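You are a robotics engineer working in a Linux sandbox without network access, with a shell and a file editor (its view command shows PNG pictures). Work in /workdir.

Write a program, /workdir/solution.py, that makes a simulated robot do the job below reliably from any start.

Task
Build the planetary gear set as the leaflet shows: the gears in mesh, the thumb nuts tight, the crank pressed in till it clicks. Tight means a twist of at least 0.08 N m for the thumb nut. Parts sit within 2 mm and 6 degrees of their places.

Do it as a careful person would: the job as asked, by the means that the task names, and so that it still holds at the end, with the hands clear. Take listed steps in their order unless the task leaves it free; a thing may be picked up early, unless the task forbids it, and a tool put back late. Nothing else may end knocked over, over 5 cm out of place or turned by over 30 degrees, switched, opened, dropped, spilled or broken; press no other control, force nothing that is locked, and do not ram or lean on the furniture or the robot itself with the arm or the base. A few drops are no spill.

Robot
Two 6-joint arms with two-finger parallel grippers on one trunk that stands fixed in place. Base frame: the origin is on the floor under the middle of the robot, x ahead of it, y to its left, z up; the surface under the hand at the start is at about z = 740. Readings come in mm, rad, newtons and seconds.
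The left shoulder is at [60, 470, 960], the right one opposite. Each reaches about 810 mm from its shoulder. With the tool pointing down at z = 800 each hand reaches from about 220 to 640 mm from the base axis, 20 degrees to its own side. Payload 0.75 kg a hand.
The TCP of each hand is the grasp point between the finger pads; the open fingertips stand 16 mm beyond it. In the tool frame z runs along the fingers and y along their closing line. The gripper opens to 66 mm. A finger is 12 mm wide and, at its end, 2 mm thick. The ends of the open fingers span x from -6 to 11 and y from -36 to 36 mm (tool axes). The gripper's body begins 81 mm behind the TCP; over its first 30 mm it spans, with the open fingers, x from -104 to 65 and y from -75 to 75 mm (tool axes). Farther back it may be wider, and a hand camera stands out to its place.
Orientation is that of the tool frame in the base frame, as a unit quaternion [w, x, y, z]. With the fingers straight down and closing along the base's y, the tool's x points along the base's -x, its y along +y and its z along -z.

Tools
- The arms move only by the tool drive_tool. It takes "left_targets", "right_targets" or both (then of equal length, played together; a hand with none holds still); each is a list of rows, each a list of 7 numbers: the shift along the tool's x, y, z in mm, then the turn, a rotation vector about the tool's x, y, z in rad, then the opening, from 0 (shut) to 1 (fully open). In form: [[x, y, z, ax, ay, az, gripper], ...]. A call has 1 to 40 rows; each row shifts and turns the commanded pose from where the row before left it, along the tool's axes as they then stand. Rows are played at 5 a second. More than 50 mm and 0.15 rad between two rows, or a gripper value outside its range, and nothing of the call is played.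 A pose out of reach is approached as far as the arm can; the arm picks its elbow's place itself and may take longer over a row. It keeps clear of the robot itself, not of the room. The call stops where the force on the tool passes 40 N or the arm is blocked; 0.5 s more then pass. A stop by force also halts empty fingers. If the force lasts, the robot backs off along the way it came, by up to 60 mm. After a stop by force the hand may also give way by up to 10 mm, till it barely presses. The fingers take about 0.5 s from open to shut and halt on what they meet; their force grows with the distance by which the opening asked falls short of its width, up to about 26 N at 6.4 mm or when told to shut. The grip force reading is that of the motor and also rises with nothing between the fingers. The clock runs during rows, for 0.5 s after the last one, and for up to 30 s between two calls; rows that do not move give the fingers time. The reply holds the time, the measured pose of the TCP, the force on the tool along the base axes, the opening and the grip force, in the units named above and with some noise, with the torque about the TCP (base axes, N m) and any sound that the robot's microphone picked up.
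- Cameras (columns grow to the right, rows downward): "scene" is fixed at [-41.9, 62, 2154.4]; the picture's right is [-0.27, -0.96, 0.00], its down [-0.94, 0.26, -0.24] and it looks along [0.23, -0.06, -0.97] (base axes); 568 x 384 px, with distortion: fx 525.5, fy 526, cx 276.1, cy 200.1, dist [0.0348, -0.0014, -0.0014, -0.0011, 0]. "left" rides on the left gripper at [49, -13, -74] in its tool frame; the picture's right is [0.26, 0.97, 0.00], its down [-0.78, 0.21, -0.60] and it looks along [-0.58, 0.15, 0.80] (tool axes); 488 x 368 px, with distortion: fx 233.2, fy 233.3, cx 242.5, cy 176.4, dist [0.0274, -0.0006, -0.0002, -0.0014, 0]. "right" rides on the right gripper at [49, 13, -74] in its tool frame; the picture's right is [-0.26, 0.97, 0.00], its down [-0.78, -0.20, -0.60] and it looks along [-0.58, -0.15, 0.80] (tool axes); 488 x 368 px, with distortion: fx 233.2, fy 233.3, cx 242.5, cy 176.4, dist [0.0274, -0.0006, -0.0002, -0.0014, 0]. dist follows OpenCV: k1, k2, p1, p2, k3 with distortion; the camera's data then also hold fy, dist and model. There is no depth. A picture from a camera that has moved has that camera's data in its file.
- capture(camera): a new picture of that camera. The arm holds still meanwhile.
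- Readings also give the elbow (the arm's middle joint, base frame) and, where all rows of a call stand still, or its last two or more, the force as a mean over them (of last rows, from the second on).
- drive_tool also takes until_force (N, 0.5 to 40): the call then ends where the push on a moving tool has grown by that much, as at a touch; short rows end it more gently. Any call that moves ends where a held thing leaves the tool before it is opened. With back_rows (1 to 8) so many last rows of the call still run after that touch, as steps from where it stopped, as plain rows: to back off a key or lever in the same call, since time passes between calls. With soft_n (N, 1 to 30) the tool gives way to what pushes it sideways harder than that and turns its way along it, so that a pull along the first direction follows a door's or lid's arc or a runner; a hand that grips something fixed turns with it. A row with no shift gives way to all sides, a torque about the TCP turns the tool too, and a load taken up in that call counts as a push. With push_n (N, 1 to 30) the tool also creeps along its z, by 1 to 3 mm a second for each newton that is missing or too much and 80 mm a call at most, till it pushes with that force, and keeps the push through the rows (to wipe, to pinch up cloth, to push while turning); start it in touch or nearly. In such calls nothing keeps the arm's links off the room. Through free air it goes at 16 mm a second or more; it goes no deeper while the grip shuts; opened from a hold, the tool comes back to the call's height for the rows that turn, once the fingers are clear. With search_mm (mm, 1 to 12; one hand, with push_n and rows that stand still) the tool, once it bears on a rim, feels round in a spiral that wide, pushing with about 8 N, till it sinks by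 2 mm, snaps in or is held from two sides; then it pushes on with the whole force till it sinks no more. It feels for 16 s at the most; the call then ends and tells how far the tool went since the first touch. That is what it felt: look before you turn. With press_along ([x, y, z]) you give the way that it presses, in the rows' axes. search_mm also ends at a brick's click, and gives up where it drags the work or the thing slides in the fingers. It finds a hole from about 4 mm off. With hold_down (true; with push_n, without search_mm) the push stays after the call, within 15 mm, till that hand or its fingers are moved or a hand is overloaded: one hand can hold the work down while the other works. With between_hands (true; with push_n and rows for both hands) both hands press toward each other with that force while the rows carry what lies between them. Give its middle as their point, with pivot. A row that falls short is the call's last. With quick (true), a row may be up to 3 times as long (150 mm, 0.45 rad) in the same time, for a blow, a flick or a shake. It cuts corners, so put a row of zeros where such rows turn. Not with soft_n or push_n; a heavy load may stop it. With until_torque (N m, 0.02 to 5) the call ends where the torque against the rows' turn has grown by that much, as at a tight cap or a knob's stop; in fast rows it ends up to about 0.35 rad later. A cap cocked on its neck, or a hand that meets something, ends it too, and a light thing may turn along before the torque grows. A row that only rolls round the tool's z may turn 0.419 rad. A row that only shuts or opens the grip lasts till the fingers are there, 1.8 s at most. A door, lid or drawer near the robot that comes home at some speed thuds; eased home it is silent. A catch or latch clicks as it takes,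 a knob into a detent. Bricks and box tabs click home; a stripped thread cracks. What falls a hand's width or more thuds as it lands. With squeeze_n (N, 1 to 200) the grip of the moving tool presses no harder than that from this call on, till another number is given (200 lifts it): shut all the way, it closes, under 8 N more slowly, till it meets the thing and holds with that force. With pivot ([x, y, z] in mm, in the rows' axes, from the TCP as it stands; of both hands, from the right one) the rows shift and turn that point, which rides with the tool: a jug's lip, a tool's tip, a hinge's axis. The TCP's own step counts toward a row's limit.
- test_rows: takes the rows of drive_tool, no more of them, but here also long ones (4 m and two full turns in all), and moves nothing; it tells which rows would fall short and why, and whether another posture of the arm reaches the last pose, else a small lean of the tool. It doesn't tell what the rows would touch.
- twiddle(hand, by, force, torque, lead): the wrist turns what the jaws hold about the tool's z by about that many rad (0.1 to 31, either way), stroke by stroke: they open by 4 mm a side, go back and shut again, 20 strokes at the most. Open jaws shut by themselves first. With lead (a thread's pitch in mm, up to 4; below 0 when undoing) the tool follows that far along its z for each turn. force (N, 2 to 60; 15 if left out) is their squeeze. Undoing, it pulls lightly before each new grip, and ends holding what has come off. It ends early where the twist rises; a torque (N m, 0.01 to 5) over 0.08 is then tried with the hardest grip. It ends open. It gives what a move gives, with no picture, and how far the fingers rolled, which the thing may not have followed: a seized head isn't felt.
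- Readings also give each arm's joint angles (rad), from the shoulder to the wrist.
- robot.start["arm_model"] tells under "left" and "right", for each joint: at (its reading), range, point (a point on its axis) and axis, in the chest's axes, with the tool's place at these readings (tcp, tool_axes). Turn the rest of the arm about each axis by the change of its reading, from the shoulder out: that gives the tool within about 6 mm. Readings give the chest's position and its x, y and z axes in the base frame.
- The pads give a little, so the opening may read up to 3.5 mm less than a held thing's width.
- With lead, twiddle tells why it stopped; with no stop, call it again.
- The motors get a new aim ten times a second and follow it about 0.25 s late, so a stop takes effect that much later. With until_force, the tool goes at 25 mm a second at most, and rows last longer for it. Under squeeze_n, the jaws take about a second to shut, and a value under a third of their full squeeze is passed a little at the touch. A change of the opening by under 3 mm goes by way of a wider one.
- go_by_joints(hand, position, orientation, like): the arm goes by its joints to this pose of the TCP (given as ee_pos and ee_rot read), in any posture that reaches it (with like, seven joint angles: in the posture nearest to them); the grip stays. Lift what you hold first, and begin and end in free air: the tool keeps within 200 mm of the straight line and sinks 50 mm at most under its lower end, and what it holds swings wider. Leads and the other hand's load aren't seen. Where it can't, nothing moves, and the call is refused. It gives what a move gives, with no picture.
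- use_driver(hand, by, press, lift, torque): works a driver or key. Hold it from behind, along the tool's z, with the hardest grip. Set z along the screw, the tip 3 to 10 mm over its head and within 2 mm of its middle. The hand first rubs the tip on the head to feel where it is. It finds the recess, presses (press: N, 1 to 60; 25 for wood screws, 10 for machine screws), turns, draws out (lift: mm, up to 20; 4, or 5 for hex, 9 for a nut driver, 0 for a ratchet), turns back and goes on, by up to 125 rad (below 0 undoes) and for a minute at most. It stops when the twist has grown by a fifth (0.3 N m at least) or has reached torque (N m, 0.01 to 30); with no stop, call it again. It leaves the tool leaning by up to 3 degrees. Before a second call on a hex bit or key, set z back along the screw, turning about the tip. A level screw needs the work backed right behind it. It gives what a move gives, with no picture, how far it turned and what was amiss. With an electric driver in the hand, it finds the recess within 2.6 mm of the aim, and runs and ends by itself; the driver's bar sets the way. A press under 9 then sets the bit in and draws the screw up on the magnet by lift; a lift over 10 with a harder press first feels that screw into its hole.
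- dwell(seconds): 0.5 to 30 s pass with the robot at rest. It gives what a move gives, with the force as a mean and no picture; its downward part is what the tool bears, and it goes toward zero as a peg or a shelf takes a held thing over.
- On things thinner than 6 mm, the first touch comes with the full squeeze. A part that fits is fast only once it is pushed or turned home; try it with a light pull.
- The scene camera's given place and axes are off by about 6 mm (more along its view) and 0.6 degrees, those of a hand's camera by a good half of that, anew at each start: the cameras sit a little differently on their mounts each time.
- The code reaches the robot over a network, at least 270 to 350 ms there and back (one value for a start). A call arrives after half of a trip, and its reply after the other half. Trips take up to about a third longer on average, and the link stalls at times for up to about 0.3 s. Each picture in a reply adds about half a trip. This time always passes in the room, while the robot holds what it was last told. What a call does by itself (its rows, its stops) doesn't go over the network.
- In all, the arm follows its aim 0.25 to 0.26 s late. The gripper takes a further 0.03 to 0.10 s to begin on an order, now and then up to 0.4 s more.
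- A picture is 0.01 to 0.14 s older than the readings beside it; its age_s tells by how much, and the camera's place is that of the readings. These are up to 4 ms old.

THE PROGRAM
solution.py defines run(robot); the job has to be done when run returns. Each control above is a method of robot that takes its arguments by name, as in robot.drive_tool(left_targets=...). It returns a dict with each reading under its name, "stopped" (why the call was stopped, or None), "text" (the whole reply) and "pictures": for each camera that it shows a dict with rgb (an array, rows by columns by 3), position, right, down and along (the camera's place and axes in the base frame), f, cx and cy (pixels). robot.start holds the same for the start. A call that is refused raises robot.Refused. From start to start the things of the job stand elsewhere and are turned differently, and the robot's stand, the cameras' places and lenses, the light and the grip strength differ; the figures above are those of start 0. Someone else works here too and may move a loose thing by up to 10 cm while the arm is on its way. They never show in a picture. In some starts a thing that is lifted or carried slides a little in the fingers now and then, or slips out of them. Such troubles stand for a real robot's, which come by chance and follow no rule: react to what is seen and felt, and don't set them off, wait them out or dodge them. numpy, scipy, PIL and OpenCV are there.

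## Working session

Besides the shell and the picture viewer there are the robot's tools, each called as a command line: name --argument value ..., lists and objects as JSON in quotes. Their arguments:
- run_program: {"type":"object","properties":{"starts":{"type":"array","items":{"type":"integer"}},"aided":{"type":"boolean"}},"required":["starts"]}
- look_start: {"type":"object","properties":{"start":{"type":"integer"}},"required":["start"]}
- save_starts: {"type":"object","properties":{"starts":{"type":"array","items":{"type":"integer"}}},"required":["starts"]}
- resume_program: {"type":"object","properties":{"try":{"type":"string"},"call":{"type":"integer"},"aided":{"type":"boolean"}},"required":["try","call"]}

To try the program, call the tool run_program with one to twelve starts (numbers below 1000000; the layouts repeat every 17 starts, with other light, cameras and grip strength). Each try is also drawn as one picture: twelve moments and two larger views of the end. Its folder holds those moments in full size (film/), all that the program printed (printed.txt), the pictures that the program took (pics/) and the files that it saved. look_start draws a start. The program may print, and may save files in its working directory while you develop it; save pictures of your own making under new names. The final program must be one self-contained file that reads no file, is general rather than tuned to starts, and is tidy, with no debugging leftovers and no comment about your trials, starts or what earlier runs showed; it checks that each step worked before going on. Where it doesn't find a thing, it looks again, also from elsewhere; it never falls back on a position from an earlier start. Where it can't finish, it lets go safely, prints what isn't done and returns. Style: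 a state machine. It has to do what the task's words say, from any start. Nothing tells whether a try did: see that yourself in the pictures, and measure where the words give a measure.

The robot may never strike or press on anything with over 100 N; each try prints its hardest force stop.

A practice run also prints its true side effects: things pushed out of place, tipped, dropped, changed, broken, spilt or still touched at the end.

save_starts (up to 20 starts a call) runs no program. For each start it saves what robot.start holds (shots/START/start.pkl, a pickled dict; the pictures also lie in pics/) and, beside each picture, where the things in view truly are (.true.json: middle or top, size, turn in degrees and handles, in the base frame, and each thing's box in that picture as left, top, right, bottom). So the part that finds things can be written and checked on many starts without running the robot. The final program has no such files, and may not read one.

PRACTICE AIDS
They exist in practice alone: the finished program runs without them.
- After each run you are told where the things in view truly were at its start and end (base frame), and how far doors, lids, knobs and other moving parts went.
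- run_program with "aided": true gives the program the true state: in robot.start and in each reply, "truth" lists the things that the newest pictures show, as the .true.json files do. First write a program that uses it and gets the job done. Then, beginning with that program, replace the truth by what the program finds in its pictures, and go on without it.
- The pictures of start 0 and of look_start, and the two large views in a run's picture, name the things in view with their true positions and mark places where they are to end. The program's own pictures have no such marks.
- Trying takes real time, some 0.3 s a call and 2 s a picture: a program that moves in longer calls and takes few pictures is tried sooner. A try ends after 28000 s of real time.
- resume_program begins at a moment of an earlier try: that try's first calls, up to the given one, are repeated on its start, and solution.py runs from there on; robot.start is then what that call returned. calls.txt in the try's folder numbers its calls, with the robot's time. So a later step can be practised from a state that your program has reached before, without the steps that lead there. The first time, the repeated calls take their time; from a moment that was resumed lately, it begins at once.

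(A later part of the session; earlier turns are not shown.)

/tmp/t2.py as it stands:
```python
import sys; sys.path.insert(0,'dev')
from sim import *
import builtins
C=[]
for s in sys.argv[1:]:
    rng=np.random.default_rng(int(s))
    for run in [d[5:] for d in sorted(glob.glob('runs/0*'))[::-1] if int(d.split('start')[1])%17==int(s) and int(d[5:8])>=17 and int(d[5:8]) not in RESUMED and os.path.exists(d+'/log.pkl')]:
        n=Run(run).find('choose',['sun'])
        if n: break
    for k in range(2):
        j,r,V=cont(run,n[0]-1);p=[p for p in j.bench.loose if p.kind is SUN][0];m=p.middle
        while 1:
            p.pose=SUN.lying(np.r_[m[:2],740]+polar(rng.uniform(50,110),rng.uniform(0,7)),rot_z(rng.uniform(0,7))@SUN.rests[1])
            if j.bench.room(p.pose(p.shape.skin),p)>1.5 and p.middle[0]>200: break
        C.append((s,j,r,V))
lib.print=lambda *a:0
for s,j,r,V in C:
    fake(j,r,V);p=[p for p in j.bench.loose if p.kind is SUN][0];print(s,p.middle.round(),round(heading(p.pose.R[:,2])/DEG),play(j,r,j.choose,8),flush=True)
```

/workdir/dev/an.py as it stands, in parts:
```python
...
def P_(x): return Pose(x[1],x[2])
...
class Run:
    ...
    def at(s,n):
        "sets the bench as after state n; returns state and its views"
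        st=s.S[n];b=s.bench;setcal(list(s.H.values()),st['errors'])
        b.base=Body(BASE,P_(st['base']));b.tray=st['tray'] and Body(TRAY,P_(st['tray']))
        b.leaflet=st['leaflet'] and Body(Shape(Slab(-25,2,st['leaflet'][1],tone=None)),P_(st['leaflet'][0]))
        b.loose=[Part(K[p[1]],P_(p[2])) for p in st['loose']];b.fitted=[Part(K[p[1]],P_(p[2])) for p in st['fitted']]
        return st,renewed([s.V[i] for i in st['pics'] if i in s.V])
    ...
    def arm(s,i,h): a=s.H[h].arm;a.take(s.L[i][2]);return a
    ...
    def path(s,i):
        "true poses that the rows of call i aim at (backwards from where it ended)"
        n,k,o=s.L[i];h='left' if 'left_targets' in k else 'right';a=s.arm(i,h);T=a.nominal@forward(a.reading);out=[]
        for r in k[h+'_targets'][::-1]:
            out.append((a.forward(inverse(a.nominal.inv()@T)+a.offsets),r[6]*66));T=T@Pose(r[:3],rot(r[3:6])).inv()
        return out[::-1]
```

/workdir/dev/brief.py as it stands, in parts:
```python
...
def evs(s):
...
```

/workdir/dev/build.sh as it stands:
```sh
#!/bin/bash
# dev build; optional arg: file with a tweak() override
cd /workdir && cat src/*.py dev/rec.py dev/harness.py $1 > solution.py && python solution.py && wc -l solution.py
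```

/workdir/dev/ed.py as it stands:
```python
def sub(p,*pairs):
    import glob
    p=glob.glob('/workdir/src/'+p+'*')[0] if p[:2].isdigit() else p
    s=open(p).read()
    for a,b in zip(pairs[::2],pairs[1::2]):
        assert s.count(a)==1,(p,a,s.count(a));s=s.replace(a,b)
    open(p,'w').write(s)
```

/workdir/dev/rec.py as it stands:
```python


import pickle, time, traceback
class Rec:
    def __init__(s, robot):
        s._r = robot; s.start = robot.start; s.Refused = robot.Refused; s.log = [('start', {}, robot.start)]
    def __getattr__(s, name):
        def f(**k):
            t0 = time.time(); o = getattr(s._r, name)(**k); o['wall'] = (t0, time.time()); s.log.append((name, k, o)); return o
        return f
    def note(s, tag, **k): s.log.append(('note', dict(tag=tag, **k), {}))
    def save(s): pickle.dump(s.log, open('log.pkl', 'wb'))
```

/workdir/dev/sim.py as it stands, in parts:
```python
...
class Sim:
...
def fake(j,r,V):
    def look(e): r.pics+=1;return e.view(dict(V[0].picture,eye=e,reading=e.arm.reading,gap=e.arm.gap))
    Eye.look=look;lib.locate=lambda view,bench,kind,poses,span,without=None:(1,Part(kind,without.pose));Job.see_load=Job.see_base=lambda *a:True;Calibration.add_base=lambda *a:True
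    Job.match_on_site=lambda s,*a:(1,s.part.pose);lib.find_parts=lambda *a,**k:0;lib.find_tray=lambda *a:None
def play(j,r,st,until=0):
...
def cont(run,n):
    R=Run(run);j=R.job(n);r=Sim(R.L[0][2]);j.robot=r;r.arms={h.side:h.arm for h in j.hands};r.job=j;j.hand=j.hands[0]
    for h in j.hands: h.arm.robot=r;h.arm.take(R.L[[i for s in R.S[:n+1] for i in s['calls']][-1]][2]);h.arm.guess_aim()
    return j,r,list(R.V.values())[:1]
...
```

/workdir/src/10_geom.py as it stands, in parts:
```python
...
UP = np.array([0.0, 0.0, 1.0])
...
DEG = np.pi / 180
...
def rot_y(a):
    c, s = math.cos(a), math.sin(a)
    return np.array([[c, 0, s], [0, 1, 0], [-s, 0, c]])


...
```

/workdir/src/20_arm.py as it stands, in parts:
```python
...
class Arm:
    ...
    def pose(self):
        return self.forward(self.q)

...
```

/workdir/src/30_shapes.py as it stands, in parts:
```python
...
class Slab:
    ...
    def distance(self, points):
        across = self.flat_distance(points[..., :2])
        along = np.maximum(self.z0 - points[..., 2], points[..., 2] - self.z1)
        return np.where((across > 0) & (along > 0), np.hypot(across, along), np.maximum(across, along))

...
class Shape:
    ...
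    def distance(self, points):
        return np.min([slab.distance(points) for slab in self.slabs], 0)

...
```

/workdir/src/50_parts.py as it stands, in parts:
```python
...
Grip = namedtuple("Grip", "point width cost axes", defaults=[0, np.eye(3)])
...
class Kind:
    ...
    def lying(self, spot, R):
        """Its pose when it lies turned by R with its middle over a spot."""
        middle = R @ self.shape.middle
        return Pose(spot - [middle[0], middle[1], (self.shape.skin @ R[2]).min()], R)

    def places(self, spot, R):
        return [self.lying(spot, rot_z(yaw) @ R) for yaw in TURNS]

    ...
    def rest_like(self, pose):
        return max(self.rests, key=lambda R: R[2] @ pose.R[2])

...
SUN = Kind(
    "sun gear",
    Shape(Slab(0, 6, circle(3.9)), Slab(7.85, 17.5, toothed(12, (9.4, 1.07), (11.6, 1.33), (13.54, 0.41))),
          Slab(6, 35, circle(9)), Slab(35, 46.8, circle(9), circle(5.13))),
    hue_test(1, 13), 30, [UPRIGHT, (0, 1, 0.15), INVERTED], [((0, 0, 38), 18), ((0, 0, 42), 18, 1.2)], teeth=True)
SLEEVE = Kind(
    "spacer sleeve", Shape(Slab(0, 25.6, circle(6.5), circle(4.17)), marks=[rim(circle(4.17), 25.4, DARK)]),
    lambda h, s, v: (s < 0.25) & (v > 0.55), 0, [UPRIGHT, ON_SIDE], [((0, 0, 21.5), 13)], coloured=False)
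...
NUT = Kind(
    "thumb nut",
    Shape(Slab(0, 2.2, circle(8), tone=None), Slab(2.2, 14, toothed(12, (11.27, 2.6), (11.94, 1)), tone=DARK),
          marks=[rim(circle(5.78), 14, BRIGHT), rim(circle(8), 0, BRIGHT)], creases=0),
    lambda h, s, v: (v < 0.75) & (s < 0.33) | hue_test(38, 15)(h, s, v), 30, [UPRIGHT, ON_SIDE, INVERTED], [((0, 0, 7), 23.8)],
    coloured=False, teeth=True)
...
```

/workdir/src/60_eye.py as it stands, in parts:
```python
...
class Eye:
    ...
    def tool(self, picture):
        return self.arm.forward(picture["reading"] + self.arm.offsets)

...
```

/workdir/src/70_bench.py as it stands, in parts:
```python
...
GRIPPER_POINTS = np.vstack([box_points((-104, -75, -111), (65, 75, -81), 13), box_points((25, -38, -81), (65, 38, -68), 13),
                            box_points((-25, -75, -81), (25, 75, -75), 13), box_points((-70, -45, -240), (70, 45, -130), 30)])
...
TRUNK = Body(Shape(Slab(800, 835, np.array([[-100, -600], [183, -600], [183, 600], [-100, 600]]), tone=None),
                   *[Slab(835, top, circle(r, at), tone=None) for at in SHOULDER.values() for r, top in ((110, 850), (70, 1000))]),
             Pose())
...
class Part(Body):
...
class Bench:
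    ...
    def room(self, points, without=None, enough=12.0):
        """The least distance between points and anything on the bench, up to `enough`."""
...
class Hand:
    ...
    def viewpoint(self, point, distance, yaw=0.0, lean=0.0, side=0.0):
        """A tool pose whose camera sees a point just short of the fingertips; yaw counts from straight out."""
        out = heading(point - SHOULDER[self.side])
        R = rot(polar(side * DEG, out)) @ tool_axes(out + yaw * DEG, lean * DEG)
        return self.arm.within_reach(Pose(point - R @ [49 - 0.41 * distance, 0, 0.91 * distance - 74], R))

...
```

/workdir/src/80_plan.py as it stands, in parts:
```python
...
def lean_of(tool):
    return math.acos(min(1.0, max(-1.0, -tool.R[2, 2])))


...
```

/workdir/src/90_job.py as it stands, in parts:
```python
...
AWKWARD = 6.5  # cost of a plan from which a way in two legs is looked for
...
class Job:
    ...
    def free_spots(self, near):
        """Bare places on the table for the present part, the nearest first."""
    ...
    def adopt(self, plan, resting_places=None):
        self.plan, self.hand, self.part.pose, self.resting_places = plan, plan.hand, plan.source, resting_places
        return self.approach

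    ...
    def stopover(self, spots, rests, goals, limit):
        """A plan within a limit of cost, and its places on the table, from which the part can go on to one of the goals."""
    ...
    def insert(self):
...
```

```bash
cd /workdir && kill -- -$(cat /tmp/bash_jobs.1000/d24d71f97456/pid); python - <<'E'
import sys; sys.path.insert(0,'dev')
from ed import sub
sub('90','''            inverted = own[2, 2] < -0.5
            rests = [rest for rest in kind.rests[:2] if rest is own or inverted or kind is not SUN]
            halfway = [[place for spot in spots[:3] for place in kind.places(spot, rest)] for rest in kind.rests[:2]]
''','''            halfway = [[place for spot in spots[:3] for place in kind.places(spot, rest)] for rest in rests]
''','''            own = kind.rest_like(self.part.pose)
''','''            rests, own = kind.rests[:2], kind.rest_like(self.part.pose)
''','''            if kind is NUT and own[2, 2] < 0.5:''','''            if kind in (NUT, SUN) and own[2, 2] < 0.5:''',
'''            if inverted and self.tries[self.plan_relay] < 3:''','''            if own[2, 2] < -0.5 and self.tries[self.plan_relay] < 3:''')
E
python dev/resume.py 022_start65 106 && cat >> /tmp/tweak.py <<'E'
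    count=[0];rng=np.random.default_rng(1);choose=j.choose
    def again():
        j.tries.clear();j.part=p=[p for p in b.loose if p.kind is SUN][0];up=p.pose.R[2,2]>.9
        if up:
            v=j.hand.look(j.hand.viewpoint(p.middle,200));print(count,[(t['centre'],t['tilt']) for t in j.robot.log[-1][2]['truth'] if t['name']=='sun gear'])
        count[0]+=1
        if count[0]>11: j.choose=choose;return choose
        j.plan=None
        spots=list(j.free_spots(np.array([rng.uniform(280,450),rng.uniform(-300,100),0])))[:30]
        way=j.stopover(spots,[SUN.rests[1]],SUN.places(spots[0],SUN.rests[0]),7) if up else j.stopover(spots,[SUN.rests[0]],None,8)
        return j.adopt(*way) if way else j.plan_relay
    again.__name__='choose';j.choose=j.survey=again
    def tick_off(): j.todo=[];return j.finish
    j.tick_off=tick_off
E
bash dev/build.sh /tmp/tweak.py; export OMP_NUM_THREADS=1; (for a in "0 1 2" "3 4 5" "6 7 8" "9 10 11" "12 13 14" "15 16"; do timeout 600 python /tmp/t2.py $a; done > /tmp/a1.txt 2>&1 &) ; sleep 240; cat /tmp/a1.txt
```

```text
choose call 297
2198 solution.py
0 [218. 314. 752.] 106 tick_off 12 t 74 cpu 48 [('plan_relay', 46), ('carry', 1)] su:l24> su:l49(5)> su:l10
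0 [288. 201. 752.] 96 tick_off 12 t 73 cpu 50 [('plan_relay', 48), ('carry', 1)] su:l4> su:l49(5)> su:l10
1 [370. 170. 752.] 148 tick_off 12 t 83 cpu 39 [('plan_relay', 37), ('carry', 1)] su:l33> su:r50(5)> su:r5
1 [233. 228. 752.] -100 tick_off 12 t 59 cpu 33 [('plan_relay', 30), ('carry', 2)] su:l12> su:l54(6)
2 [577. 169. 752.] 22 tick_off 12 t 82 cpu 35 [('plan_relay', 33), ('carry', 1)] su:l12> su:l49(6)> su:l5
2 [661. 241. 752.] -160 tick_off 12 t 53 cpu 2 [('carry', 1), ('plan_relay', 1)] su:l54(5)> su:l5
3 [492. 370. 752.] 51 tick_off 12 t 37 cpu 1 [('carry', 1), ('choose', 0)] su:l54(6)
```

resume_program --try "022_start65" --call 297 --aided true

```text
start 65: the program ran to its end; ended at 929 s after 153 calls; force stops 0; side effects: none; picture: runs/023_start65/film.png
truly, at the start (base frame, mm): gear set base middle [395.0, -52.0, 775.0], turned -89.0 degrees; ball bearing middle [393.0, 258.0, 756.0], turned -93.0 degrees; ball bearing middle [391.0, 213.0, 756.0], turned -93.0 degrees; ball bearing middle [389.0, 169.0, 756.0], turned -93.0 degrees; ball bearing middle [387.0, 124.0, 756.0], turned -93.0 degrees; ring gear middle [467.0, -248.0, 747.0], turned -78.0 degrees; planet gear middle [215.0, -294.0, 751.0], turned -174.0 degrees; spacer sleeve middle [584.0, 229.0, 753.0], turned -64.0 degrees; planet gear middle [578.0, -219.0, 751.0], turned -15.0 degrees; spacer sleeve middle [496.0, 115.0, 759.0], turned -36.0 degrees; planet gear middle [320.0, -306.0, 751.0], turned -169.0 degrees; spacer sleeve middle [606.0, 55.0, 753.0], turned 6.0 degrees; guide roller middle [537.0, -6.0, 750.0], turned 73.0 degrees; guide roller middle [404.0, 64.0, 750.0], turned -107.0 degrees; guide roller middle [285.0, 161.0, 750.0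], turned 11.0 degrees; sun gear middle [285.0, 94.0, 763.0], turned 114.0 degrees
truly, at the end (base frame, mm): gear set base middle [395.0, -52.0, 775.0], turned -89.0 degrees; ring gear middle [395.0, -53.0, 763.0], turned -85.0 degrees; planet gear middle [380.0, -79.0, 769.0], turned -158.0 degrees; spacer sleeve middle [584.0, 229.0, 753.0], turned -64.0 degrees; planet gear middle [425.0, -52.0, 769.0], turned 20.0 degrees; spacer sleeve middle [496.0, 115.0, 759.0], turned -36.0 degrees; planet gear middle [379.0, -27.0, 769.0], turned -78.0 degrees; spacer sleeve middle [606.0, 55.0, 753.0], turned 6.0 degrees; guide roller middle [430.0, -109.0, 770.0], turned 120.0 degrees; guide roller middle [426.0, 6.0, 770.0], turned -118.0 degrees; guide roller middle [329.0, -54.0, 770.0], turned 10.0 degrees; sun gear middle [396.0, -52.0, 775.0], turned 17.0 degrees; spider plate middle [549.0, -394.0, 744.0], turned 148.0 degrees; thumb nut middle [561.0, 54.0, 747.0], turned 180.0 degrees; thumb nut middle [361.0, -221.0, 747.0], turned -177.0 degrees; thumb nut middle [422.0, -388.0, 747.0], turned 180.0 degrees
[1] [([300.0, 71.0, 763.0], 0)]
[3] [([243.0, -45.0, 763.0], 0)]
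Stopped in grasp: out of reach
[7] [([245.0, -74.0, 763.0], 0)]
[9] [([279.0, -148.0, 763.0], 0)]
[11] [([436.0, -199.0, 763.0], 0)]
```

```bash
cd /workdir; sed -i 's/^RESUMED=.*/RESUMED=(12,13,14,15,16,21,23)/' dev/sim.py; cat /tmp/a1.txt; cat > /tmp/t9.py <<'E'
import sys; sys.path.insert(0,'dev')
from an import *
from brief import evs
R=Run('023_start65')
for n,st in enumerate(R.S):
    st,V=R.at(n);h=st['job']['hand']
    if not st['calls'] or st['name']=='carry': continue
    a=R.arm(st['calls'][-1],h);T=[t for i in sorted(st['calls']+st['pics']) for t in R.L[i][2].get('truth') or () if t['name']=='sun gear']
    x=''
    if st['name']=='set_down': x='est tilt %.1f'%(math.acos((V[0].tool@P_(st['hold'])).R[2,2])/DEG)
    print(n,st['name'],h[0],'lean%.0f'%(lean_of(a.pose)/DEG),evs(st),x,[(int(t['centre'][2]),t['tilt']) for t in T][-4:],[l[60:130] for i in st['calls'] for l in R.L[i][2]['text'].split('\n') if 'out of reach' in l] or '', ('trunk%.0f'%TRUNK.distance(a.pose(GRIPPER_POINTS)).min(),a.pose.p.round()) if st['name']=='grasp' else '')
E
python /tmp/t9.py
```

```text
0 [218. 314. 752.] 106 tick_off 12 t 74 cpu 48 [('plan_relay', 46), ('carry', 1)] su:l24> su:l49(5)> su:l10
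0 [288. 201. 752.] 96 tick_off 12 t 73 cpu 50 [('plan_relay', 48), ('carry', 1)] su:l4> su:l49(5)> su:l10
1 [370. 170. 752.] 148 tick_off 12 t 83 cpu 39 [('plan_relay', 37), ('carry', 1)] su:l33> su:r50(5)> su:r5
1 [233. 228. 752.] -100 tick_off 12 t 59 cpu 33 [('plan_relay', 30), ('carry', 2)] su:l12> su:l54(6)
2 [577. 169. 752.] 22 tick_off 12 t 82 cpu 35 [('plan_relay', 33), ('carry', 1)] su:l12> su:l49(6)> su:l5
2 [661. 241. 752.] -160 tick_off 12 t 53 cpu 2 [('carry', 1), ('plan_relay', 1)] su:l54(5)> su:l5
3 [492. 370. 752.] 51 tick_off 12 t 37 cpu 1 [('carry', 1), ('choose', 0)] su:l54(6)
3 [564. 367. 752.] -96 tick_off 12 t 59 cpu 88 [('plan_relay', 85), ('carry', 1)] su:l4> su:l49(8)
4 [651.  94. 752.] -119 give_up 11 t 182 cpu 4 [('search_table', 2), ('plan_relay', 2)] SEARCH_TABLE SEARCH_TABLE SEARCH_TABLE GIVE_UP
4 [709. 236. 752.] 80 give_up 11 t 182 cpu 4 [('search_table', 2), ('plan_relay', 2)] SEARCH_TABLE SEARCH_TABLE SEARCH_TABLE GIVE_UP
5 [551. -59. 752.] -176 tick_off 12 t 81 cpu 71 [('plan_relay', 68), ('approach', 1)] su:r36(5)> su:l49(5)> su:l0
5 [474.  89. 752.] -72 give_up 11 t 194 cpu 9 [('plan_relay', 6), ('search_table', 2)] SEARCH_TABLE SEARCH_TABLE SEARCH_TABLE GIVE_UP
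6 [299. 213. 752.] -16 tick_off 12 t 67 cpu 20 [('plan_relay', 18), ('carry', 1)] su:l50(6)> su:r5
6 [294. 191. 752.] 71 tick_off 12 t 63 cpu 20 [('plan_relay', 18), ('carry', 1)] su:l50(6)> su:r5
7 [517. 411. 752.] 80 tick_off 12 t 37 cpu 1 [('carry', 1), ('approach', 0)] su:l54(5)
7 [592. 331. 752.] 50 tick_off 12 t 58 cpu 7 [('plan_relay', 5), ('carry', 1)] su:l24> su:l54(5)
8 [522. 430. 752.] -142 tick_off 12 t 56 cpu 20 [('plan_relay', 18), ('carry', 2)] su:l4> su:l54(6)
8 [561. 370. 752.] -113 tick_off 12 t 57 cpu 20 [('plan_relay', 18), ('carry', 2)] su:l4> su:l54(6)
9 [554. 323. 752.] -28 tick_off 12 t 70 cpu 34 [('plan_relay', 32), ('carry', 1)] su:l14> su:r44(8)
9 [625. 138. 752.] 97 tick_off 12 t 69 cpu 39 [('plan_relay', 37), ('carry', 1)] su:l22> su:r44(8)
10 [281. 309. 752.] 62 tick_off 12 t 38 cpu 2 [('carry', 1), ('approach', 0)] su:l50(6)
10 [216. 177. 752.] 145 tick_off 12 t 56 cpu 8 [('plan_relay', 6), ('carry', 1)] su:l20> su:l49(6)
11 [201. 211. 752.] -29 tick_off 12 t 90 cpu 44 [('plan_relay', 42), ('carry', 1)] su:l22> su:r50(6)> su:l5
11 [282. 276. 752.] 102 tick_off 12 t 94 cpu 40 [('plan_relay', 38), ('carry', 1)] su:l12> su:r49(6)> su:l5
12 [256. 150. 752.] -178 tick_off 12 t 69 cpu 41 [('plan_relay', 39), ('carry', 1)] su:r24> su:r54(5)> su:r5
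12 [365. 176. 752.] 89 tick_off 12 t 86 cpu 46 [('plan_relay', 44), ('carry', 2)] su:l31> su:r54(5)> su:r5
13 [268.  56. 752.] 58 tick_off 12 t 38 cpu 1 [('carry', 1), ('approach', 0)] su:l49(5)
13 [257.  18. 752.] 137 tick_off 12 t 60 cpu 6 [('plan_relay', 5), ('carry', 1)] su:r12> su:r45(6)
14 [210. 152. 752.] 12 tick_off 12 t 69 cpu 7 [('plan_relay', 5), ('approach', 1)] su:l14> su:r49(6)
14 [270.  -5. 752.] -50 tick_off 12 t 60 cpu 7 [('plan_relay', 5), ('approach', 1)] su:r4> su:r49(6)
15 [286. 168. 752.] 149 tick_off 12 t 50 cpu 18 [('plan_relay', 16), ('carry', 1)] su:r28> su:r44(6)
15 [250. 269. 752.] -87 tick_off 12 t 36 cpu 1 [('carry', 0), ('approach', 0)] su:l50(6)
16 [399. 289. 752.] 128 tick_off 12 t 72 cpu 26 [('plan_relay', 25), ('carry', 1)] su:l12> su:l50(6)> su:l5
16 [457. 212. 752.] 99 tick_off 12 t 56 cpu 2 [('carry', 1), ('plan_relay', 1)] su:l50(6)> su:l5
1 approach l lean49 loc0.74,0.77  [(753, 99), (753, 99), (753, 99), (753, 99)]  
2 grasp l lean53   [(753, 99), (753, 99), (753, 99)]  ('trunk62', array([250.,  75., 763.]))
4 set_down l lean46 load0.84 est tilt 1.2 [(778, 1), (766, 1), (763, 1), (763, 0)]  
5 choose l lean0   [(763, 0), (763, 0)]  
6 approach l lean50 loc0.74,0.76  [(763, 0), (763, 0)]  
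7 grasp l lean50   [(763, 0), (763, 0), (763, 0), (764, 0)]  ('trunk71', array([312.,  83., 784.]))
9 set_down l lean48 load0.78 est tilt 98.8 [(768, 98), (753, 98), (753, 98), (752, 99)]  
11 approach l lean48 loc0.84  [(752, 99), (752, 99)]  
12 grasp l lean51   [(752, 99), (752, 99), (752, 99), (752, 98)]  ('trunk113', array([325.,  91., 761.]))
14 set_down l lean51 load0.82 est tilt 1.6 [(780, 1), (767, 1), (764, 1), (763, 0)]  
15 choose r lean0   [(763, 0), (763, 0)]  
16 approach r lean45 loc0.77,0.76  [(763, 0), (763, 0), (763, 0), (763, 0)]  
17 grasp r lean45   [(763, 0), (763, 0), (764, 1)]  ('trunk34', array([258., -55., 785.]))
19 set_down r lean53 load0.88 est tilt 98.4 [(768, 98), (753, 98), (753, 97), (752, 99)]  
21 approach r lean48 loc0.82  [(752, 99), (752, 99)]  
22 grasp r lean51   [(752, 99)] ['ow 9 (row 9: joint 2 at its end (1 is at the shoulder); short by 6.0 m'] ('trunk269', array([ 470., -213.,  769.]))
24 approach r lean52 loc0.33,0.11  [(753, 99), (753, 99), (753, 99)]  
25 look_around r lean0   [(753, 99), (753, 99), (753, 99), (753, 99)]  
27 approach r lean50 loc0.85  [(753, 99), (753, 99)]  
28 grasp r lean45   [(753, 99), (753, 98)]  ('trunk201', array([ 450., -222.,  761.]))
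30 set_down r lean55 load0.82 est tilt 1.8 [(780, 3), (768, 2), (764, 2), (763, 0)]  
31 choose r lean0   [(763, 0), (763, 0)]  
32 approach r lean50 loc0.76,0.76  [(763, 0), (763, 0)]  
33 grasp r lean50   [(763, 0), (763, 0), (764, 1)]  ('trunk9', array([255., -87., 783.]))
35 set_down r lean49 load0.85 est tilt 98.0 [(768, 98), (754, 98), (753, 98), (752, 99)]  
37 approach r lean48 loc0.85  [(752, 99), (752, 99)]  
38 grasp r lean51   [(752, 99), (752, 99), (752, 99), (752, 99)]  ('trunk103', array([ 306., -174.,  762.]))
40 set_down r lean51 load0.82 est tilt 1.6 [(780, 1), (767, 1), (764, 1), (763, 0)]  
41 choose r lean0   [(763, 0), (763, 0)]  
42 approach r lean50 loc0.83  [(763, 0), (763, 0)]  
43 grasp r lean50   [(763, 0), (763, 0), (764, 1)]  ('trunk109', array([ 299., -154.,  784.]))
45 set_down r lean48 load0.90 est tilt 98.8 [(769, 98), (754, 98), (753, 98), (752, 99)]  
47 approach r lean48 loc0.87  [(752, 99), (752, 99)]  
48 grasp r lean51   [(752, 99), (752, 99), (753, 98)]  ('trunk96', array([ 317., -195.,  761.]))
50 set_down r lean51 load0.83 est tilt 1.8 [(780, 1), (766, 1), (764, 1), (763, 0)]  
51 choose r lean1   [(763, 0), (763, 0)]  
53 approach r lean10 loc0.89  [(763, 0), (763, 0)]  
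54 grasp r lean10   [(763, 0), (763, 0), (763, 0), (764, 1)]  ('trunk161', array([ 445., -198.,  792.]))
57 insert r lean10 peck1 rock0 h0.1  [(791, 1), (784, 1), (779, 1), (775, 1)]  
58 release r lean9   [(775, 0)]  
59 inspect r lean9 b0.73 site0.83@0.2  [(775, 0), (775, 0)]  
61 finish r lean0   [(775, 0), (775, 0)]  
```

```bash
cd /workdir && python - <<'E'
import sys; sys.path.insert(0,'dev')
from ed import sub
sub('50','''        self.reversible = UPRIGHT in rests and INVERTED not in rests
''','''        if UPRIGHT in rests and len(rests) > 1:
            self.grips.append(Grip(shape.height / 2 * UP, shape.height, 3, END_TO_END))
        self.reversible = UPRIGHT in rests and INVERTED not in rests
''','''UPRIGHT, INVERTED, ON_SIDE = (0, 0, -1), (0, 0, 1), (0, 1, 0)
''','''END_TO_END = rot_y(np.pi / 2)
UPRIGHT, INVERTED, ON_SIDE = (0, 0, -1), (0, 0, 1), (0, 1, 0)
''','''[((21, 0, 37), 10, 0.5, rot_y(np.pi / 2)),''','''[((21, 0, 37), 10, 0.5, END_TO_END),''')
sub('90','''            ways = [(rests, seats)]
            if kind in (NUT, SUN) and own[2, 2] < 0.5:
                ways.append((rests[1:], halfway[0]))
''','''            ways = [(rests, seats)]
            if kind in (NUT, SUN):
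                ways = [(rests[:1], seats)] + [(rests[1:], halfway[0])] * (own is not rests[0])
''')
E
cat > /tmp/t10.py <<'E'
import sys; sys.path.insert(0,'dev')
from sim import *
a=cont('020_start61',243)
j,r,V=a;j.bench.loose=[p for p in j.bench.loose if p.kind is not SLEEVE]+[Part(SLEEVE,SLEEVE.lying(np.array([612,136,740.]),SLEEVE.rests[1]))]
p=j.bench.loose[-1];print(j.bench.room(p.pose(p.shape.skin),p))
fake(j,r,V);print(play(j,r,j.choose,5),flush=True)
E
export OMP_NUM_THREADS=1; (python /tmp/t10.py; for a in "0 1 2" "3 4 5" "6 7 8"; do timeout 200 python /tmp/t2.py $a; done) > /tmp/a1.txt & (for a in "9 10 11" "12 13 14" "15 16"; do timeout 200 python /tmp/t2.py $a; done > /tmp/a2.txt); wait; cat /tmp/a1.txt /tmp/a2.txt
```

```text
-3.159539894210866
Not fitted: 1 x spacer sleeve
Not fitted: 1 x spider plate
Not fitted: 3 x thumb nut
Not fitted: 1 x crank
give_up 14 t 182 cpu 8 [('plan_relay', 6), ('search_table', 2)] SEARCH_TABLE SEARCH_TABLE SEARCH_TABLE GIVE_UP
0 [218. 314. 752.] 106 tick_off 12 t 74 cpu 9 [('plan_relay', 7), ('carry', 1)] su:l24> su:l49(5)> su:l10
0 [288. 201. 752.] 96 tick_off 12 t 73 cpu 8 [('plan_relay', 6), ('carry', 1)] su:l4> su:l49(5)> su:l10
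1 [370. 170. 752.] 148 tick_off 12 t 83 cpu 8 [('plan_relay', 6), ('carry', 1)] su:l33> su:r50(5)> su:r5
1 [233. 228. 752.] -100 tick_off 12 t 79 cpu 9 [('plan_relay', 7), ('carry', 1)] su:l34(5)> su:r50(5)> su:r5
2 [577. 169. 752.] 22 tick_off 12 t 82 cpu 8 [('plan_relay', 6), ('carry', 1)] su:l12> su:l49(6)> su:l5
2 [661. 241. 752.] -160 tick_off 12 t 53 cpu 2 [('carry', 1), ('plan_relay', 0)] su:l54(5)> su:l5
3 [492. 370. 752.] 51 tick_off 12 t 37 cpu 1 [('carry', 1), ('choose', 0)] su:l54(6)
3 [564. 367. 752.] -96 tick_off 12 t 54 cpu 42 [('plan_relay', 41), ('carry', 1)] su:l45(7)> su:l10
4 [651.  94. 752.] -119 tick_off 12 t 76 cpu 14 [('plan_relay', 13), ('carry', 1)] su:l35(5)> su:r44(6)> su:r5
4 [709. 236. 752.] 80 tick_off 12 t 78 cpu 21 [('plan_relay', 19), ('carry', 1)] su:l35(5)> su:l50(5)> su:r15
5 [551. -59. 752.] -176 tick_off 12 t 87 cpu 21 [('plan_relay', 18), ('carry', 1)] su:r16(6)> su:l50(6)> su:l0
5 [474.  89. 752.] -72 tick_off 12 t 79 cpu 10 [('plan_relay', 8), ('carry', 1)] su:l10(5)> su:l49(5)> su:l0
6 [299. 213. 752.] -16 tick_off 12 t 67 cpu 3 [('carry', 1), ('plan_relay', 1)] su:l50(6)> su:r5
6 [294. 191. 752.] 71 tick_off 12 t 63 cpu 3 [('plan_relay', 1), ('carry', 1)] su:l50(6)> su:r5
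7 [517. 411. 752.] 80 tick_off 12 t 37 cpu 1 [('carry', 1), ('approach', 0)] su:l54(5)
7 [592. 331. 752.] 50 tick_off 12 t 58 cpu 8 [('plan_relay', 6), ('carry', 1)] su:l24> su:l54(5)
8 [522. 430. 752.] -142 tick_off 12 t 54 cpu 3 [('plan_relay', 1), ('carry', 1)] su:l45(6)> su:l5
8 [561. 370. 752.] -113 tick_off 12 t 57 cpu 9 [('plan_relay', 6), ('carry', 2)] su:l1> su:l49(10)
9 [554. 323. 752.] -28 tick_off 12 t 70 cpu 8 [('plan_relay', 5), ('carry', 1)] su:l14> su:r44(8)
9 [625. 138. 752.] 97 tick_off 12 t 69 cpu 8 [('plan_relay', 6), ('carry', 1)] su:l22> su:r44(8)
10 [281. 309. 752.] 62 tick_off 12 t 38 cpu 2 [('carry', 1), ('approach', 0)] su:l50(6)
10 [216. 177. 752.] 145 tick_off 12 t 56 cpu 9 [('plan_relay', 7), ('carry', 1)] su:l20> su:l49(6)
11 [201. 211. 752.] -29 tick_off 12 t 90 cpu 17 [('plan_relay', 15), ('carry', 1)] su:l22> su:r50(6)> su:l5
11 [282. 276. 752.] 102 tick_off 12 t 94 cpu 12 [('plan_relay', 10), ('carry', 1)] su:l12> su:r49(6)> su:l5
12 [256. 150. 752.] -178 tick_off 12 t 69 cpu 14 [('plan_relay', 11), ('carry', 1)] su:r24> su:r54(5)> su:r5
12 [365. 176. 752.] 89 tick_off 12 t 86 cpu 14 [('plan_relay', 11), ('carry', 2)] su:l31> su:r54(5)> su:r5
13 [268.  56. 752.] 58 tick_off 12 t 38 cpu 1 [('carry', 1), ('approach', 0)] su:l49(5)
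13 [257.  18. 752.] 137 tick_off 12 t 59 cpu 7 [('plan_relay', 6), ('carry', 1)] su:r12> su:r44(5)
14 [210. 152. 752.] 12 tick_off 12 t 64 cpu 2 [('plan_relay', 1), ('approach', 0)] su:l54(6)> su:r5
14 [270.  -5. 752.] -50 tick_off 12 t 48 cpu 7 [('plan_relay', 5), ('carry', 1)] su:r4> su:r49(7)
15 [286. 168. 752.] 149 tick_off 12 t 68 cpu 8 [('plan_relay', 6), ('carry', 1)] su:l21(5)> su:r44(6)
15 [250. 269. 752.] -87 tick_off 12 t 36 cpu 1 [('carry', 0), ('approach', 0)] su:l50(6)
16 [399. 289. 752.] 128 tick_off 12 t 72 cpu 5 [('plan_relay', 3), ('carry', 1)] su:l12> su:l50(6)> su:l5
16 [457. 212. 752.] 99 tick_off 12 t 56 cpu 2 [('carry', 1), ('plan_relay', 0)] su:l50(6)> su:l5
```

```bash
cd /workdir && python - <<'E'
import sys; sys.path.insert(0,'dev')
from ed import sub
sub('90','''        if self.plan and (self.plan.cost < AWKWARD or self.tries[self.plan_relay]):''','''        if kind is SUN and self.part.pose.R[2, 2] < 0.5 and self.tries[self.plan_relay] < 5:
            self.plan = None  # it is stood up first: a leaning hand has little room between the studs
        if self.plan and (self.plan.cost < AWKWARD or self.tries[self.plan_relay]):''')
E
cat src/30_shapes.py src/60_eye.py; python -m pyflakes --version; export OMP_NUM_THREADS=1
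(python dev/sim.py 017_start18 017_start29 017_start32 018_start48 018_start57 019_start33 019_start51 019_start53 > /tmp/a1.txt 2>&1 &
python dev/sim.py 019_start60 020_start54 020_start55 020_start56 020_start58 020_start59 020_start61 020_start62 020_start64 > /tmp/a2.txt 2>&1 ; wait); cut -c1-330 /tmp/a1.txt /tmp/a2.txt | sed "s/\[('.*)\]//"
```

```text
# ---------------------------------------------------------------- solids

BRIGHT, DARK, COLOURED = 1, -1, 0


def circle(r, centre=(0, 0)):
    return polar(r, np.linspace(0, 2 * np.pi, int(np.clip(r * 6, 24, 150)), endpoint=False))[:, :2] + centre[:2]


def toothed(count, *flank):
    """Outline with `count` teeth; the flank lists (radius, half width) from root to tip."""
    tooth = [(r, -half / r) for r, half in flank] + [(r, half / r) for r, half in flank[::-1]]
    return np.array([polar(r, a + 2 * np.pi * k / count)[:2] for k in range(count) for r, a in tooth])


def hull(*loops):
    points = np.vstack(loops)
    return points[ConvexHull(points).vertices]


def rim(loop, z, tone):
    """Rows of point, tangent, outward direction, tone and weight along a level loop."""
    rows = []
    for a, b in zip(loop, np.roll(loop, -1, 0)):
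        length = norm(b - a)
        count = int(length / 1.5) if length > 3.5 else 1
        t = (b - a) / length
        rows += [[*(a + (b - a) * (k + 0.5) / count), z, *t, 0, t[1], -t[0], 0, tone, min(1, length)]
                 for k in range(count)]
    return np.array(rows)


def straight(a, b, outward, tone):
    a, b = np.array(a, float), np.array(b, float)
    return np.array([[*p, *unit(b - a), *outward, tone, 1] for p in np.linspace(a, b, int(norm(b - a)))[1:-1]])


class Slab:
    """A flat outline, with holes, drawn out from z0 to z1. Without a tone its edges are not looked for."""

    def __init__(self, z0, z1, outline, *holes, tone=COLOURED):
        self.z0, self.z1, self.tone = z0, z1, tone
        self.loops = [outline] + [hole[::-1] for hole in holes]
        self.centre = (outline.min(0) + outline.max(0)) / 2
        self.radius = norm(outline - self.centre).max()
        self.cell = max(0.1, self.radius / 350)
        self.half = int((self.radius + 12) / self.cell)
        mask = np.zeros((2 * self.half + 1,) * 2, np.uint8)
        cv2.fillPoly(mask, [np.round(((loop - self.centre) / self.cell + self.half) * 16).astype(np.int32)
                            for loop in self.loops], 1, shift=4)
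        self.field = self.cell * (cv2.distanceTransform(1 - mask, cv2.DIST_L2, 5)
                                  - cv2.distanceTransform(mask, cv2.DIST_L2, 5) + mask)

    def plain(self):
        twin = copy(self)
        twin.tone = None
        return twin

    def flat_distance(self, xy):
        cells = np.round((xy - self.centre) / self.cell)
        within = np.clip(cells, -self.half, self.half)
        index = within.astype(int) + self.half
        return self.field[index[..., 1], index[..., 0]] + self.cell * norm(cells - within)

    def distance(self, points):
        across = self.flat_distance(points[..., :2])
        along = np.maximum(self.z0 - points[..., 2], points[..., 2] - self.z1)
        return np.where((across > 0) & (along > 0), np.hypot(across, along), np.maximum(across, along))

    def hides(self, points, eye):
        ray = eye - points + 1e-6
        ta, tb = (self.z0 + 0.1 - points[:, 2]) / ray[:, 2], (self.z1 - 0.1 - points[:, 2]) / ray[:, 2]
        start = points[:, :2] - self.centre
        square = (ray[:, :2] ** 2).sum(1)
        nearest = -(start * ray[:, :2]).sum(1) / square
        chord = np.sqrt(np.maximum(nearest ** 2 - ((start ** 2).sum(1) - self.radius ** 2) / square, 0))
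        t0 = np.maximum(np.maximum(np.minimum(ta, tb), nearest - chord), 0)
        t1 = np.minimum(np.minimum(np.maximum(ta, tb), nearest + chord), 1)
        hidden = t1 > t0
        if hidden.any():
            t = np.linspace(t0[hidden], t1[hidden], 14)[..., None]
            hidden[hidden] = self.flat_distance(points[hidden, :2] + t * ray[hidden, :2]).min(0) < -0.2
        return hidden


class Shape:
    """A thing made of slabs, with the edges that show in pictures."""

    def __init__(self, *slabs, marks=(), creases=0.5):
        self.slabs, self.creases = slabs, creases
        self.marks = np.vstack([np.zeros((0, 11)), *marks])
        rims, facing, skin = [self.marks[:0]], [], [self.marks[:, :3]]
        for slab in slabs:
            outline = np.vstack([rim(loop, 0, 0) for loop in slab.loops])[::3, :3]
            skin += [outline + z * UP for z in np.linspace(slab.z0, slab.z1, int((slab.z1 - slab.z0) / 5) + 2)]
            for loop in slab.loops if slab.tone is not None else ():
                for z, sign in (slab.z0, -1), (slab.z1, 1):
                    rows = rim(loop, z, slab.tone)
                    beside = [rows[:, :3] + 0.3 * (a * rows[:, 6:9] + b * sign * UP) for a, b in ((1, -1), (1, 1), (-1, 1))]
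                    rims.append(rows[(self.distance(np.array(beside)) > 0).all(0)])
                    facing += [sign] * len(rims[-1])
        self.rims, self.facing, self.skin = np.vstack(rims), np.array(facing), np.vstack(skin)
        self.height = self.skin[:, 2].max()
        self.radius = norm(self.skin[:, :2]).max()
        self.middle = (self.skin.min(0) + self.skin.max(0)) / 2
        self.size = norm(self.skin - self.middle).max()

    def distance(self, points):
        return np.min([slab.distance(points) for slab in self.slabs], 0)

    def hides(self, points, eye):
        ray = unit(points - eye)
        near = norm(np.cross(ray, self.middle - eye)) < self.size
        if near.any():
            near[near] = np.any([slab.hides(points[near], eye) for slab in self.slabs], 0)
        return near

    def edges(self, eye):
        """Rows as in rim(), for the edges that face an eye."""
        rims = self.rims.copy()
        wall_shows = ((eye - rims[:, :3]) * rims[:, 6:9]).sum(1) > 0
        face_shows = (eye[2] - rims[:, 2]) * self.facing > 0
        rims[:, 8] = self.facing
        rims[wall_shows & face_shows, 9:] *= [0, self.creases]
        rows = [self.marks, rims[(wall_shows | face_shows) & (rims[:, 10] > 0)]]
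        for slab in self.slabs:
            if slab.tone is None or slab.z1 - slab.z0 < 3:
                continue
            heights = np.linspace(slab.z0 + 0.7, slab.z1 - 0.7, int((slab.z1 - slab.z0) / 2) + 1)
            for loop in slab.loops:
                after = unit(np.roll(loop, -1, 0) - loop)[:, ::-1] * [1, -1]
                before = np.roll(after, 1, 0)
                sight = eye[:2] - loop
                grazed = (sight * after).sum(1) * (sight * before).sum(1) < 0
                grazed &= before[:, 0] * after[:, 1] > before[:, 1] * after[:, 0]
                rows += [[[*loop[k], z, *UP, *(after[k] + before[k]), 0, slab.tone, 1] for z in heights]
                         for k in np.flatnonzero(grazed)]
        return np.vstack(rows)


class Body:
    def __init__(self, shape, pose):
        self.shape, self.pose = shape, pose

    @property
    def middle(self):
        return self.pose(self.shape.middle)

    def distance(self, points):
        return self.shape.distance(self.pose.inv()(points))

    def hides(self, points, eye):
        local = self.pose.inv()
        return self.shape.hides(local(points), local(eye))

    def edges(self, eye):
        rows = self.shape.edges(self.pose.inv()(eye))
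        return np.c_[self.pose(rows[:, :3]), rows[:, 3:6] @ self.pose.R.T, rows[:, 6:9] @ self.pose.R.T, rows[:, 9:]]


# ---------------------------------------------------------------- hand cameras and their calibration

def finger_edges(gap):
    lines = [((-1.88, 0, 15.62), (-16.44, 4.01, -25), (-1, -1, 0)), ((-1.88, 0, 15.62), (7.88, 0, 15.62), (0, -1, 1)),
             ((7.88, 2, 15.62), (13.86, 14.92, -14), (1, 0, 1))]
    return Shape(marks=[straight(*(np.array(line) + [[0, gap / 2, 0]] * np.array([[1], [1], [0]])) * [1, side, 1], DARK)
                        for line in lines for side in (1, -1)])


class Eye:
    """The camera on one hand."""

    def __init__(self, arm):
        self.arm = arm
        self.stated = self.mount = arm.pose.inv() @ camera_pose(arm.robot.start["pictures"][arm.side])

    def tool(self, picture):
        return self.arm.forward(picture["reading"] + self.arm.offsets)

    def view(self, picture):
        tool = self.tool(picture)
        return View(picture, tool @ self.mount, tool, picture["gap"])

    def look(self):
        arm = self.arm
        picture = arm.robot.capture(camera=arm.side)["pictures"][arm.side]
        return self.view(dict(picture, eye=self, reading=arm.reading, gap=arm.gap))


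def renewed(views):
    """The same pictures under the latest calibration."""
    return [view.picture["eye"].view(view.picture) for view in views]


class Calibration:
    """Finds joint offsets and the mounts of arms and cameras from things on the table and from the fingers."""

    SPREAD = np.r_[np.array([0.8, 0.5, 0.6, 2, 1.8, 2.5]) * DEG, 3, 3, 3, np.full(3, 0.3 * DEG), 5, 2, 2, np.full(2, 0.25 * DEG)]

    def __init__(self, eyes):
        self.eyes = eyes
        self.errors = np.zeros(2 * len(self.SPREAD))
        self.stands = np.zeros((0, 3))
        self.sightings = []

    def stand(self, index):
        x, y, yaw = self.stands[index]
        return Pose([x, y, TABLE], rot_z(yaw))

    def new_stand(self, pose):
        """Registers a thing that stands still on the table."""
        self.stands = np.vstack([self.stands, [pose.p[0], pose.p[1], heading(pose.R[:, 0])]])
        return len(self.stands) - 1

    def record(self, view, fit, pivot, stand, doubt=0):
        spread = np.linalg.inv(fit.information + firmness(50, 30)) + np.linalg.inv(firmness(0.15, 0.08)) + doubt
        self.sightings.append((view.picture, view.camera.inv() @ fit.pose @ Pose(pivot), Pose(pivot),
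                               np.linalg.cholesky(np.linalg.inv(spread)).T, stand))

    def add_base(self, view, stand):
        """Uses a picture if the base is found in it."""
        first = all(sighting[-1] != stand for sighting in self.sightings)
        seen = sum(s[0]["eye"] is view.picture["eye"] and s[-1] is not None for s in self.sightings)
        turns = range(0, 120, 6) if first else (-6, -3, 0, 3, 6) if seen < 3 else (0,)
        guesses = search(view, BASE, [self.stand(stand) @ Pose(R=rot_z(a * DEG)) for a in turns], 50 if seen < 3 else 20)
        fits = [Fit(view, Body(BASE, pose), firmness(15, 5), windows=(12, 8, 5, 3, 2, 1.5)) for pose in guesses]
        fit = max(fits, key=lambda f: f.support, default=None)
        if fit is None or fit.quality < 0.6 or fit.support < 100:
            return False
        if first:
            self.stands[stand, 2] = heading(fit.pose.R[:, 0])
        self.record(view, fit, BASE.middle, stand)
        tips = Fit(View(view.picture, view.camera), Body(finger_edges(view.gap), view.tool), firmness(3, 0.4),
                   windows=(25, 15, 8, 4, 2, 1.5) if seen < 2 else (6, 3, 2, 1.5), pivot=np.zeros(3))
        if tips.quality > 0.75:
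            self.record(view, tips, np.zeros(3), None)
        self.solve()
        return True

    def add_landmark(self, body, views):
        """Uses the direction, and nothing else, in which a small upright thing shows in the views."""
        prior = firmness(3, (0.1, 0.1, 3))
        fits = [(view, Fit(view, body, prior, windows=(4, 2, 1.5))) for view in views]
        fits = [(view, fit) for view, fit in fits if fit.quality > 0.55]
        if len(fits) > 1:
            stand = self.new_stand(body.pose)
            for view, fit in fits:
                ray = np.r_[unit(body.middle - view.camera.p), 0, 0, 0]
                fit.information += firmness(50, 0.1)
                self.record(view, fit, body.shape.middle, stand, 100 * np.outer(ray, ray) + np.diag([0, 0, 0, 1, 1, 1]))

    def misfit(self, values):
        self.errors, self.stands = values[:len(self.errors)].copy(), values[len(self.errors):].reshape(-1, 3).copy()
        for eye, own in zip(self.eyes, self.errors.reshape(2, -1) * self.SPREAD):
            eye.arm.offsets, eye.mount = own[:6], eye.stated.turned(rot(own[9:12]), eye.stated.p).moved(own[6:9])
            eye.arm.shoulder = eye.arm.nominal @ Pose(own[12:15], rot([*own[15:], 0]))
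        seen, expected = [], []
        tools = {id(picture): picture for picture, *_ in self.sightings}
        tools = {key: picture["eye"].tool(picture) for key, picture in tools.items()}
        for picture, in_camera, pivot, _, stand in self.sightings:
            seen.append(tools[id(picture)] @ picture["eye"].mount @ in_camera)
            expected.append((tools[id(picture)] if stand is None else self.stand(stand)) @ pivot)
        misses = np.c_[[a.p - b.p for a, b in zip(seen, expected)], rot_log([a.R @ b.R.T for a, b in zip(seen, expected)])]
        misses = np.einsum("nij,nj->ni", [sighting[3] for sighting in self.sightings], misses)
        return np.r_[self.errors, (misses / (1 + norm(misses)[:, None] ** 2 / 25) ** 0.25).ravel(), self.stands.ravel() * 1e-6]

    def solve(self):
        start = np.r_[self.errors, self.stands.ravel()]
        self.misfit(least_squares(self.misfit, start, method="lm", ftol=1e-3, x_scale="jac").x)
017_start18  finish 20 t 960 cpu 40  slide[-87. -68.] be:l15 be:l5 be:l15 be:l20(5) ri:r10 ro:l5 ro:l5 ro:l25 pl:r0 pl:r0 pl:l45(6) su:l15 sl:l15 sl:l5 sl:l25 sp:r5 nu:r0 nu:l0 nu:l20> nu:r0 cr:l7> cr:l35(5)
017_start29  finish 20 t 967 cpu 31  slide[-28.   2.] cr:l8> be:l5 be:l10 be:l15 be:l10 ri:r10 ro:l5 ro:l25 ro:l15 pl:r0 pl:r0 pl:r15 su:l10 sl:r0 sl:l10 sl:l15 sp:r0 nu:r0 nu:r5> nu:r0 nu:r5> nu:r0 cr:l35(4)
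017_start32  finish 20 t 944 cpu 35  slide[-36. -57.] be:l10 be:l5 be:l15 be:l10 ri:r5 ro:l5 ro:l15 ro:l25 pl:r5 pl:r5 pl:r10 su:l10 sl:l10 sl:l5 sl:l15 sp:r0 nu:r0 nu:r0 nu:r5> nu:r0 cr:l26> cr:r35(4)
018_start48  finish 20 t 930 cpu 34  be:l20 be:l5 be:l20 be:l20(5) ri:r10 ro:l10 ro:l15 ro:r25 pl:r0 pl:r10 pl:r10 su:r15 sl:l20 sl:l10 sl:l30 sp:r0 nu:r0 nu:r0 nu:l25> nu:r0 cr:l24> cr:r45(5)
018_start57  finish 20 t 988 cpu 27  slide[-21. -45.] be:l15 be:l5 be:l15 be:l20(5) ri:r10 ro:l10 ro:r0 ro:r35 pl:r0 pl:l5 pl:r0 su:l15 sl:r5 sl:l5 sl:l20 sp:r0 nu:r0 nu:r15> nu:r0 nu:l15> nu:r0 cr:l35(4)
019_start33  finish 20 t 1084 cpu 62  cr:l5> pl:r10> ro:r5> nu:l0> slide[-213.   -4.] be:l0 be:l0 be:l0 be:l10 ri:r15 ro:l5 ro:r5 ro:l10 pl:r20 pl:r15 pl:r5 su:l0 sl:l0 sl:l0 sl:l25 sp:r15 nu:l0 nu:r25> nu:l0 nu:l20> nu:l0 cr:l54(8)> cr:l35(4)
019_start51  finish 20 t 933 cpu 25  slide[-72. -14.] be:l0 be:l0 be:l0 be:l10 ri:r15 ro:l0 ro:l10 ro:l15 pl:r15 pl:r15 pl:r5 su:l15 sl:l0 sl:l5 sl:l10 sp:r15 nu:l0 nu:l0 nu:l15> nu:l0 cr:l6> cr:l35(5)
019_start53  finish 20 t 1025 cpu 25  ro:r0> nu:l0> nu:r0> slide[-135.  -47.] be:l0 be:l0 be:l0 be:l10 ri:r25 ro:l0 ro:l5 ro:l20 pl:l0 pl:r20 pl:r5 su:l15 sl:l0 sl:l25 sl:l35(5) sp:r15 nu:l0 nu:l25> nu:l0 nu:l25> nu:l0 cr:l7> cr:l35(4)
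019_start60  finish 20 t 962 cpu 38  slide[-43.  37.] be:l5 be:l15 be:l15 be:l20(5) ri:r10 ro:r0 ro:r0 ro:l5 pl:r0 pl:r0 pl:r5 su:l15 sl:l5 sl:l15 sl:l35(5) sp:r15 nu:l0 nu:l20> nu:r0 nu:l20> nu:r0 cr:l35(4)
020_start54  finish 20 t 933 cpu 36  be:l0 be:l0 be:l0 be:l10 ri:r5 ro:l0 ro:l15 ro:l15 pl:r10 pl:r0 pl:r10 su:l0 sl:l0 sl:l0 sl:r15 sp:r10 nu:l10> nu:l0 nu:r0 nu:l20> nu:l0 cr:l12> cr:l35(4)
020_start55  finish 20 t 984 cpu 35  ro:r0> sl:r0> slide[-78. -43.] be:l15 be:l5 be:l15 be:l20(5) ri:r10 ro:l10 ro:r0 ro:r50(5) pl:r0 pl:r0 pl:l40(5) su:l35 sl:r0 sl:l10 sl:l20 sp:r0 nu:r0 nu:r0 nu:r0 cr:l15> cr:l35(5)
020_start56  finish 20 t 917 cpu 25  slide[-47. -48.] be:l0 be:l0 be:l0 be:l10 ri:r15 ro:l5 ro:l10 ro:l20 pl:l0 pl:r5 pl:r15 su:l25 sl:l0 sl:l0 sl:l0 sp:r15 nu:l0 nu:l0 nu:l20> nu:l0 cr:l28
020_start58  finish 20 t 960 cpu 28  slide[-39. -50.] be:l0 be:l0 be:l5 be:l10 ri:r15 ro:l0 ro:l10 ro:l20 pl:l15 pl:r5 pl:r15 su:l5 sl:l0 sl:l0 sl:l5 sp:r15 nu:l0 nu:l25> nu:l0 nu:l15> nu:l0 cr:l7> cr:l45(5)
020_start59  finish 20 t 965 cpu 28  slide[-42.  16.] be:l0 be:l0 be:l0 be:l10 ri:r5 ro:l5 ro:l5 ro:r10 pl:l20 pl:r15 pl:r0 su:l5 sl:l0 sl:l0 sl:r5 sp:r15 nu:l0 nu:l15> nu:l0 nu:r0 cr:l33(5)> cr:l35(5)
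020_start61  finish 20 t 1003 cpu 28  sl:l0> slide[-95.  21.] be:l0 be:l0 be:l5 be:l10 ri:r10 ro:l0 ro:l5 ro:l10 pl:l15 pl:r10 pl:r20 su:l5 sl:l0 sl:l10 sl:l10 sp:r15 nu:l20> nu:l0 nu:r20> nu:l0 nu:l5> nu:l0 cr:l25(6)> cr:l35(4)
020_start62  finish 20 t 945 cpu 25  slide[-51.   4.] be:l0 be:l0 be:l0 be:l10 ri:r15 ro:l0 ro:l10 ro:l10 pl:r15 pl:r5 pl:r20 su:l5 sl:l0 sl:l5 sl:l25 sp:r15 nu:l0 nu:r0 nu:r15> nu:l0 cr:l7> cr:l35(5)
020_start64  finish 20 t 1031 cpu 28  sl:l0> slide[-123.  -15.] be:l10 be:l10 be:l15 be:l15(5) ri:r5 ro:l5 ro:l25 ro:l30(4) pl:r5 pl:r0 pl:r5 su:r5 sl:r5 sl:l15 sl:l25 sp:r0 nu:l20> nu:r0 nu:l20> nu:r0 nu:l15> nu:r0 cr:l35(5)
python3.13: No module named pyflakes
```

```bash
cd /workdir && bash dev/build.sh
```

```text
2173 solution.py
```

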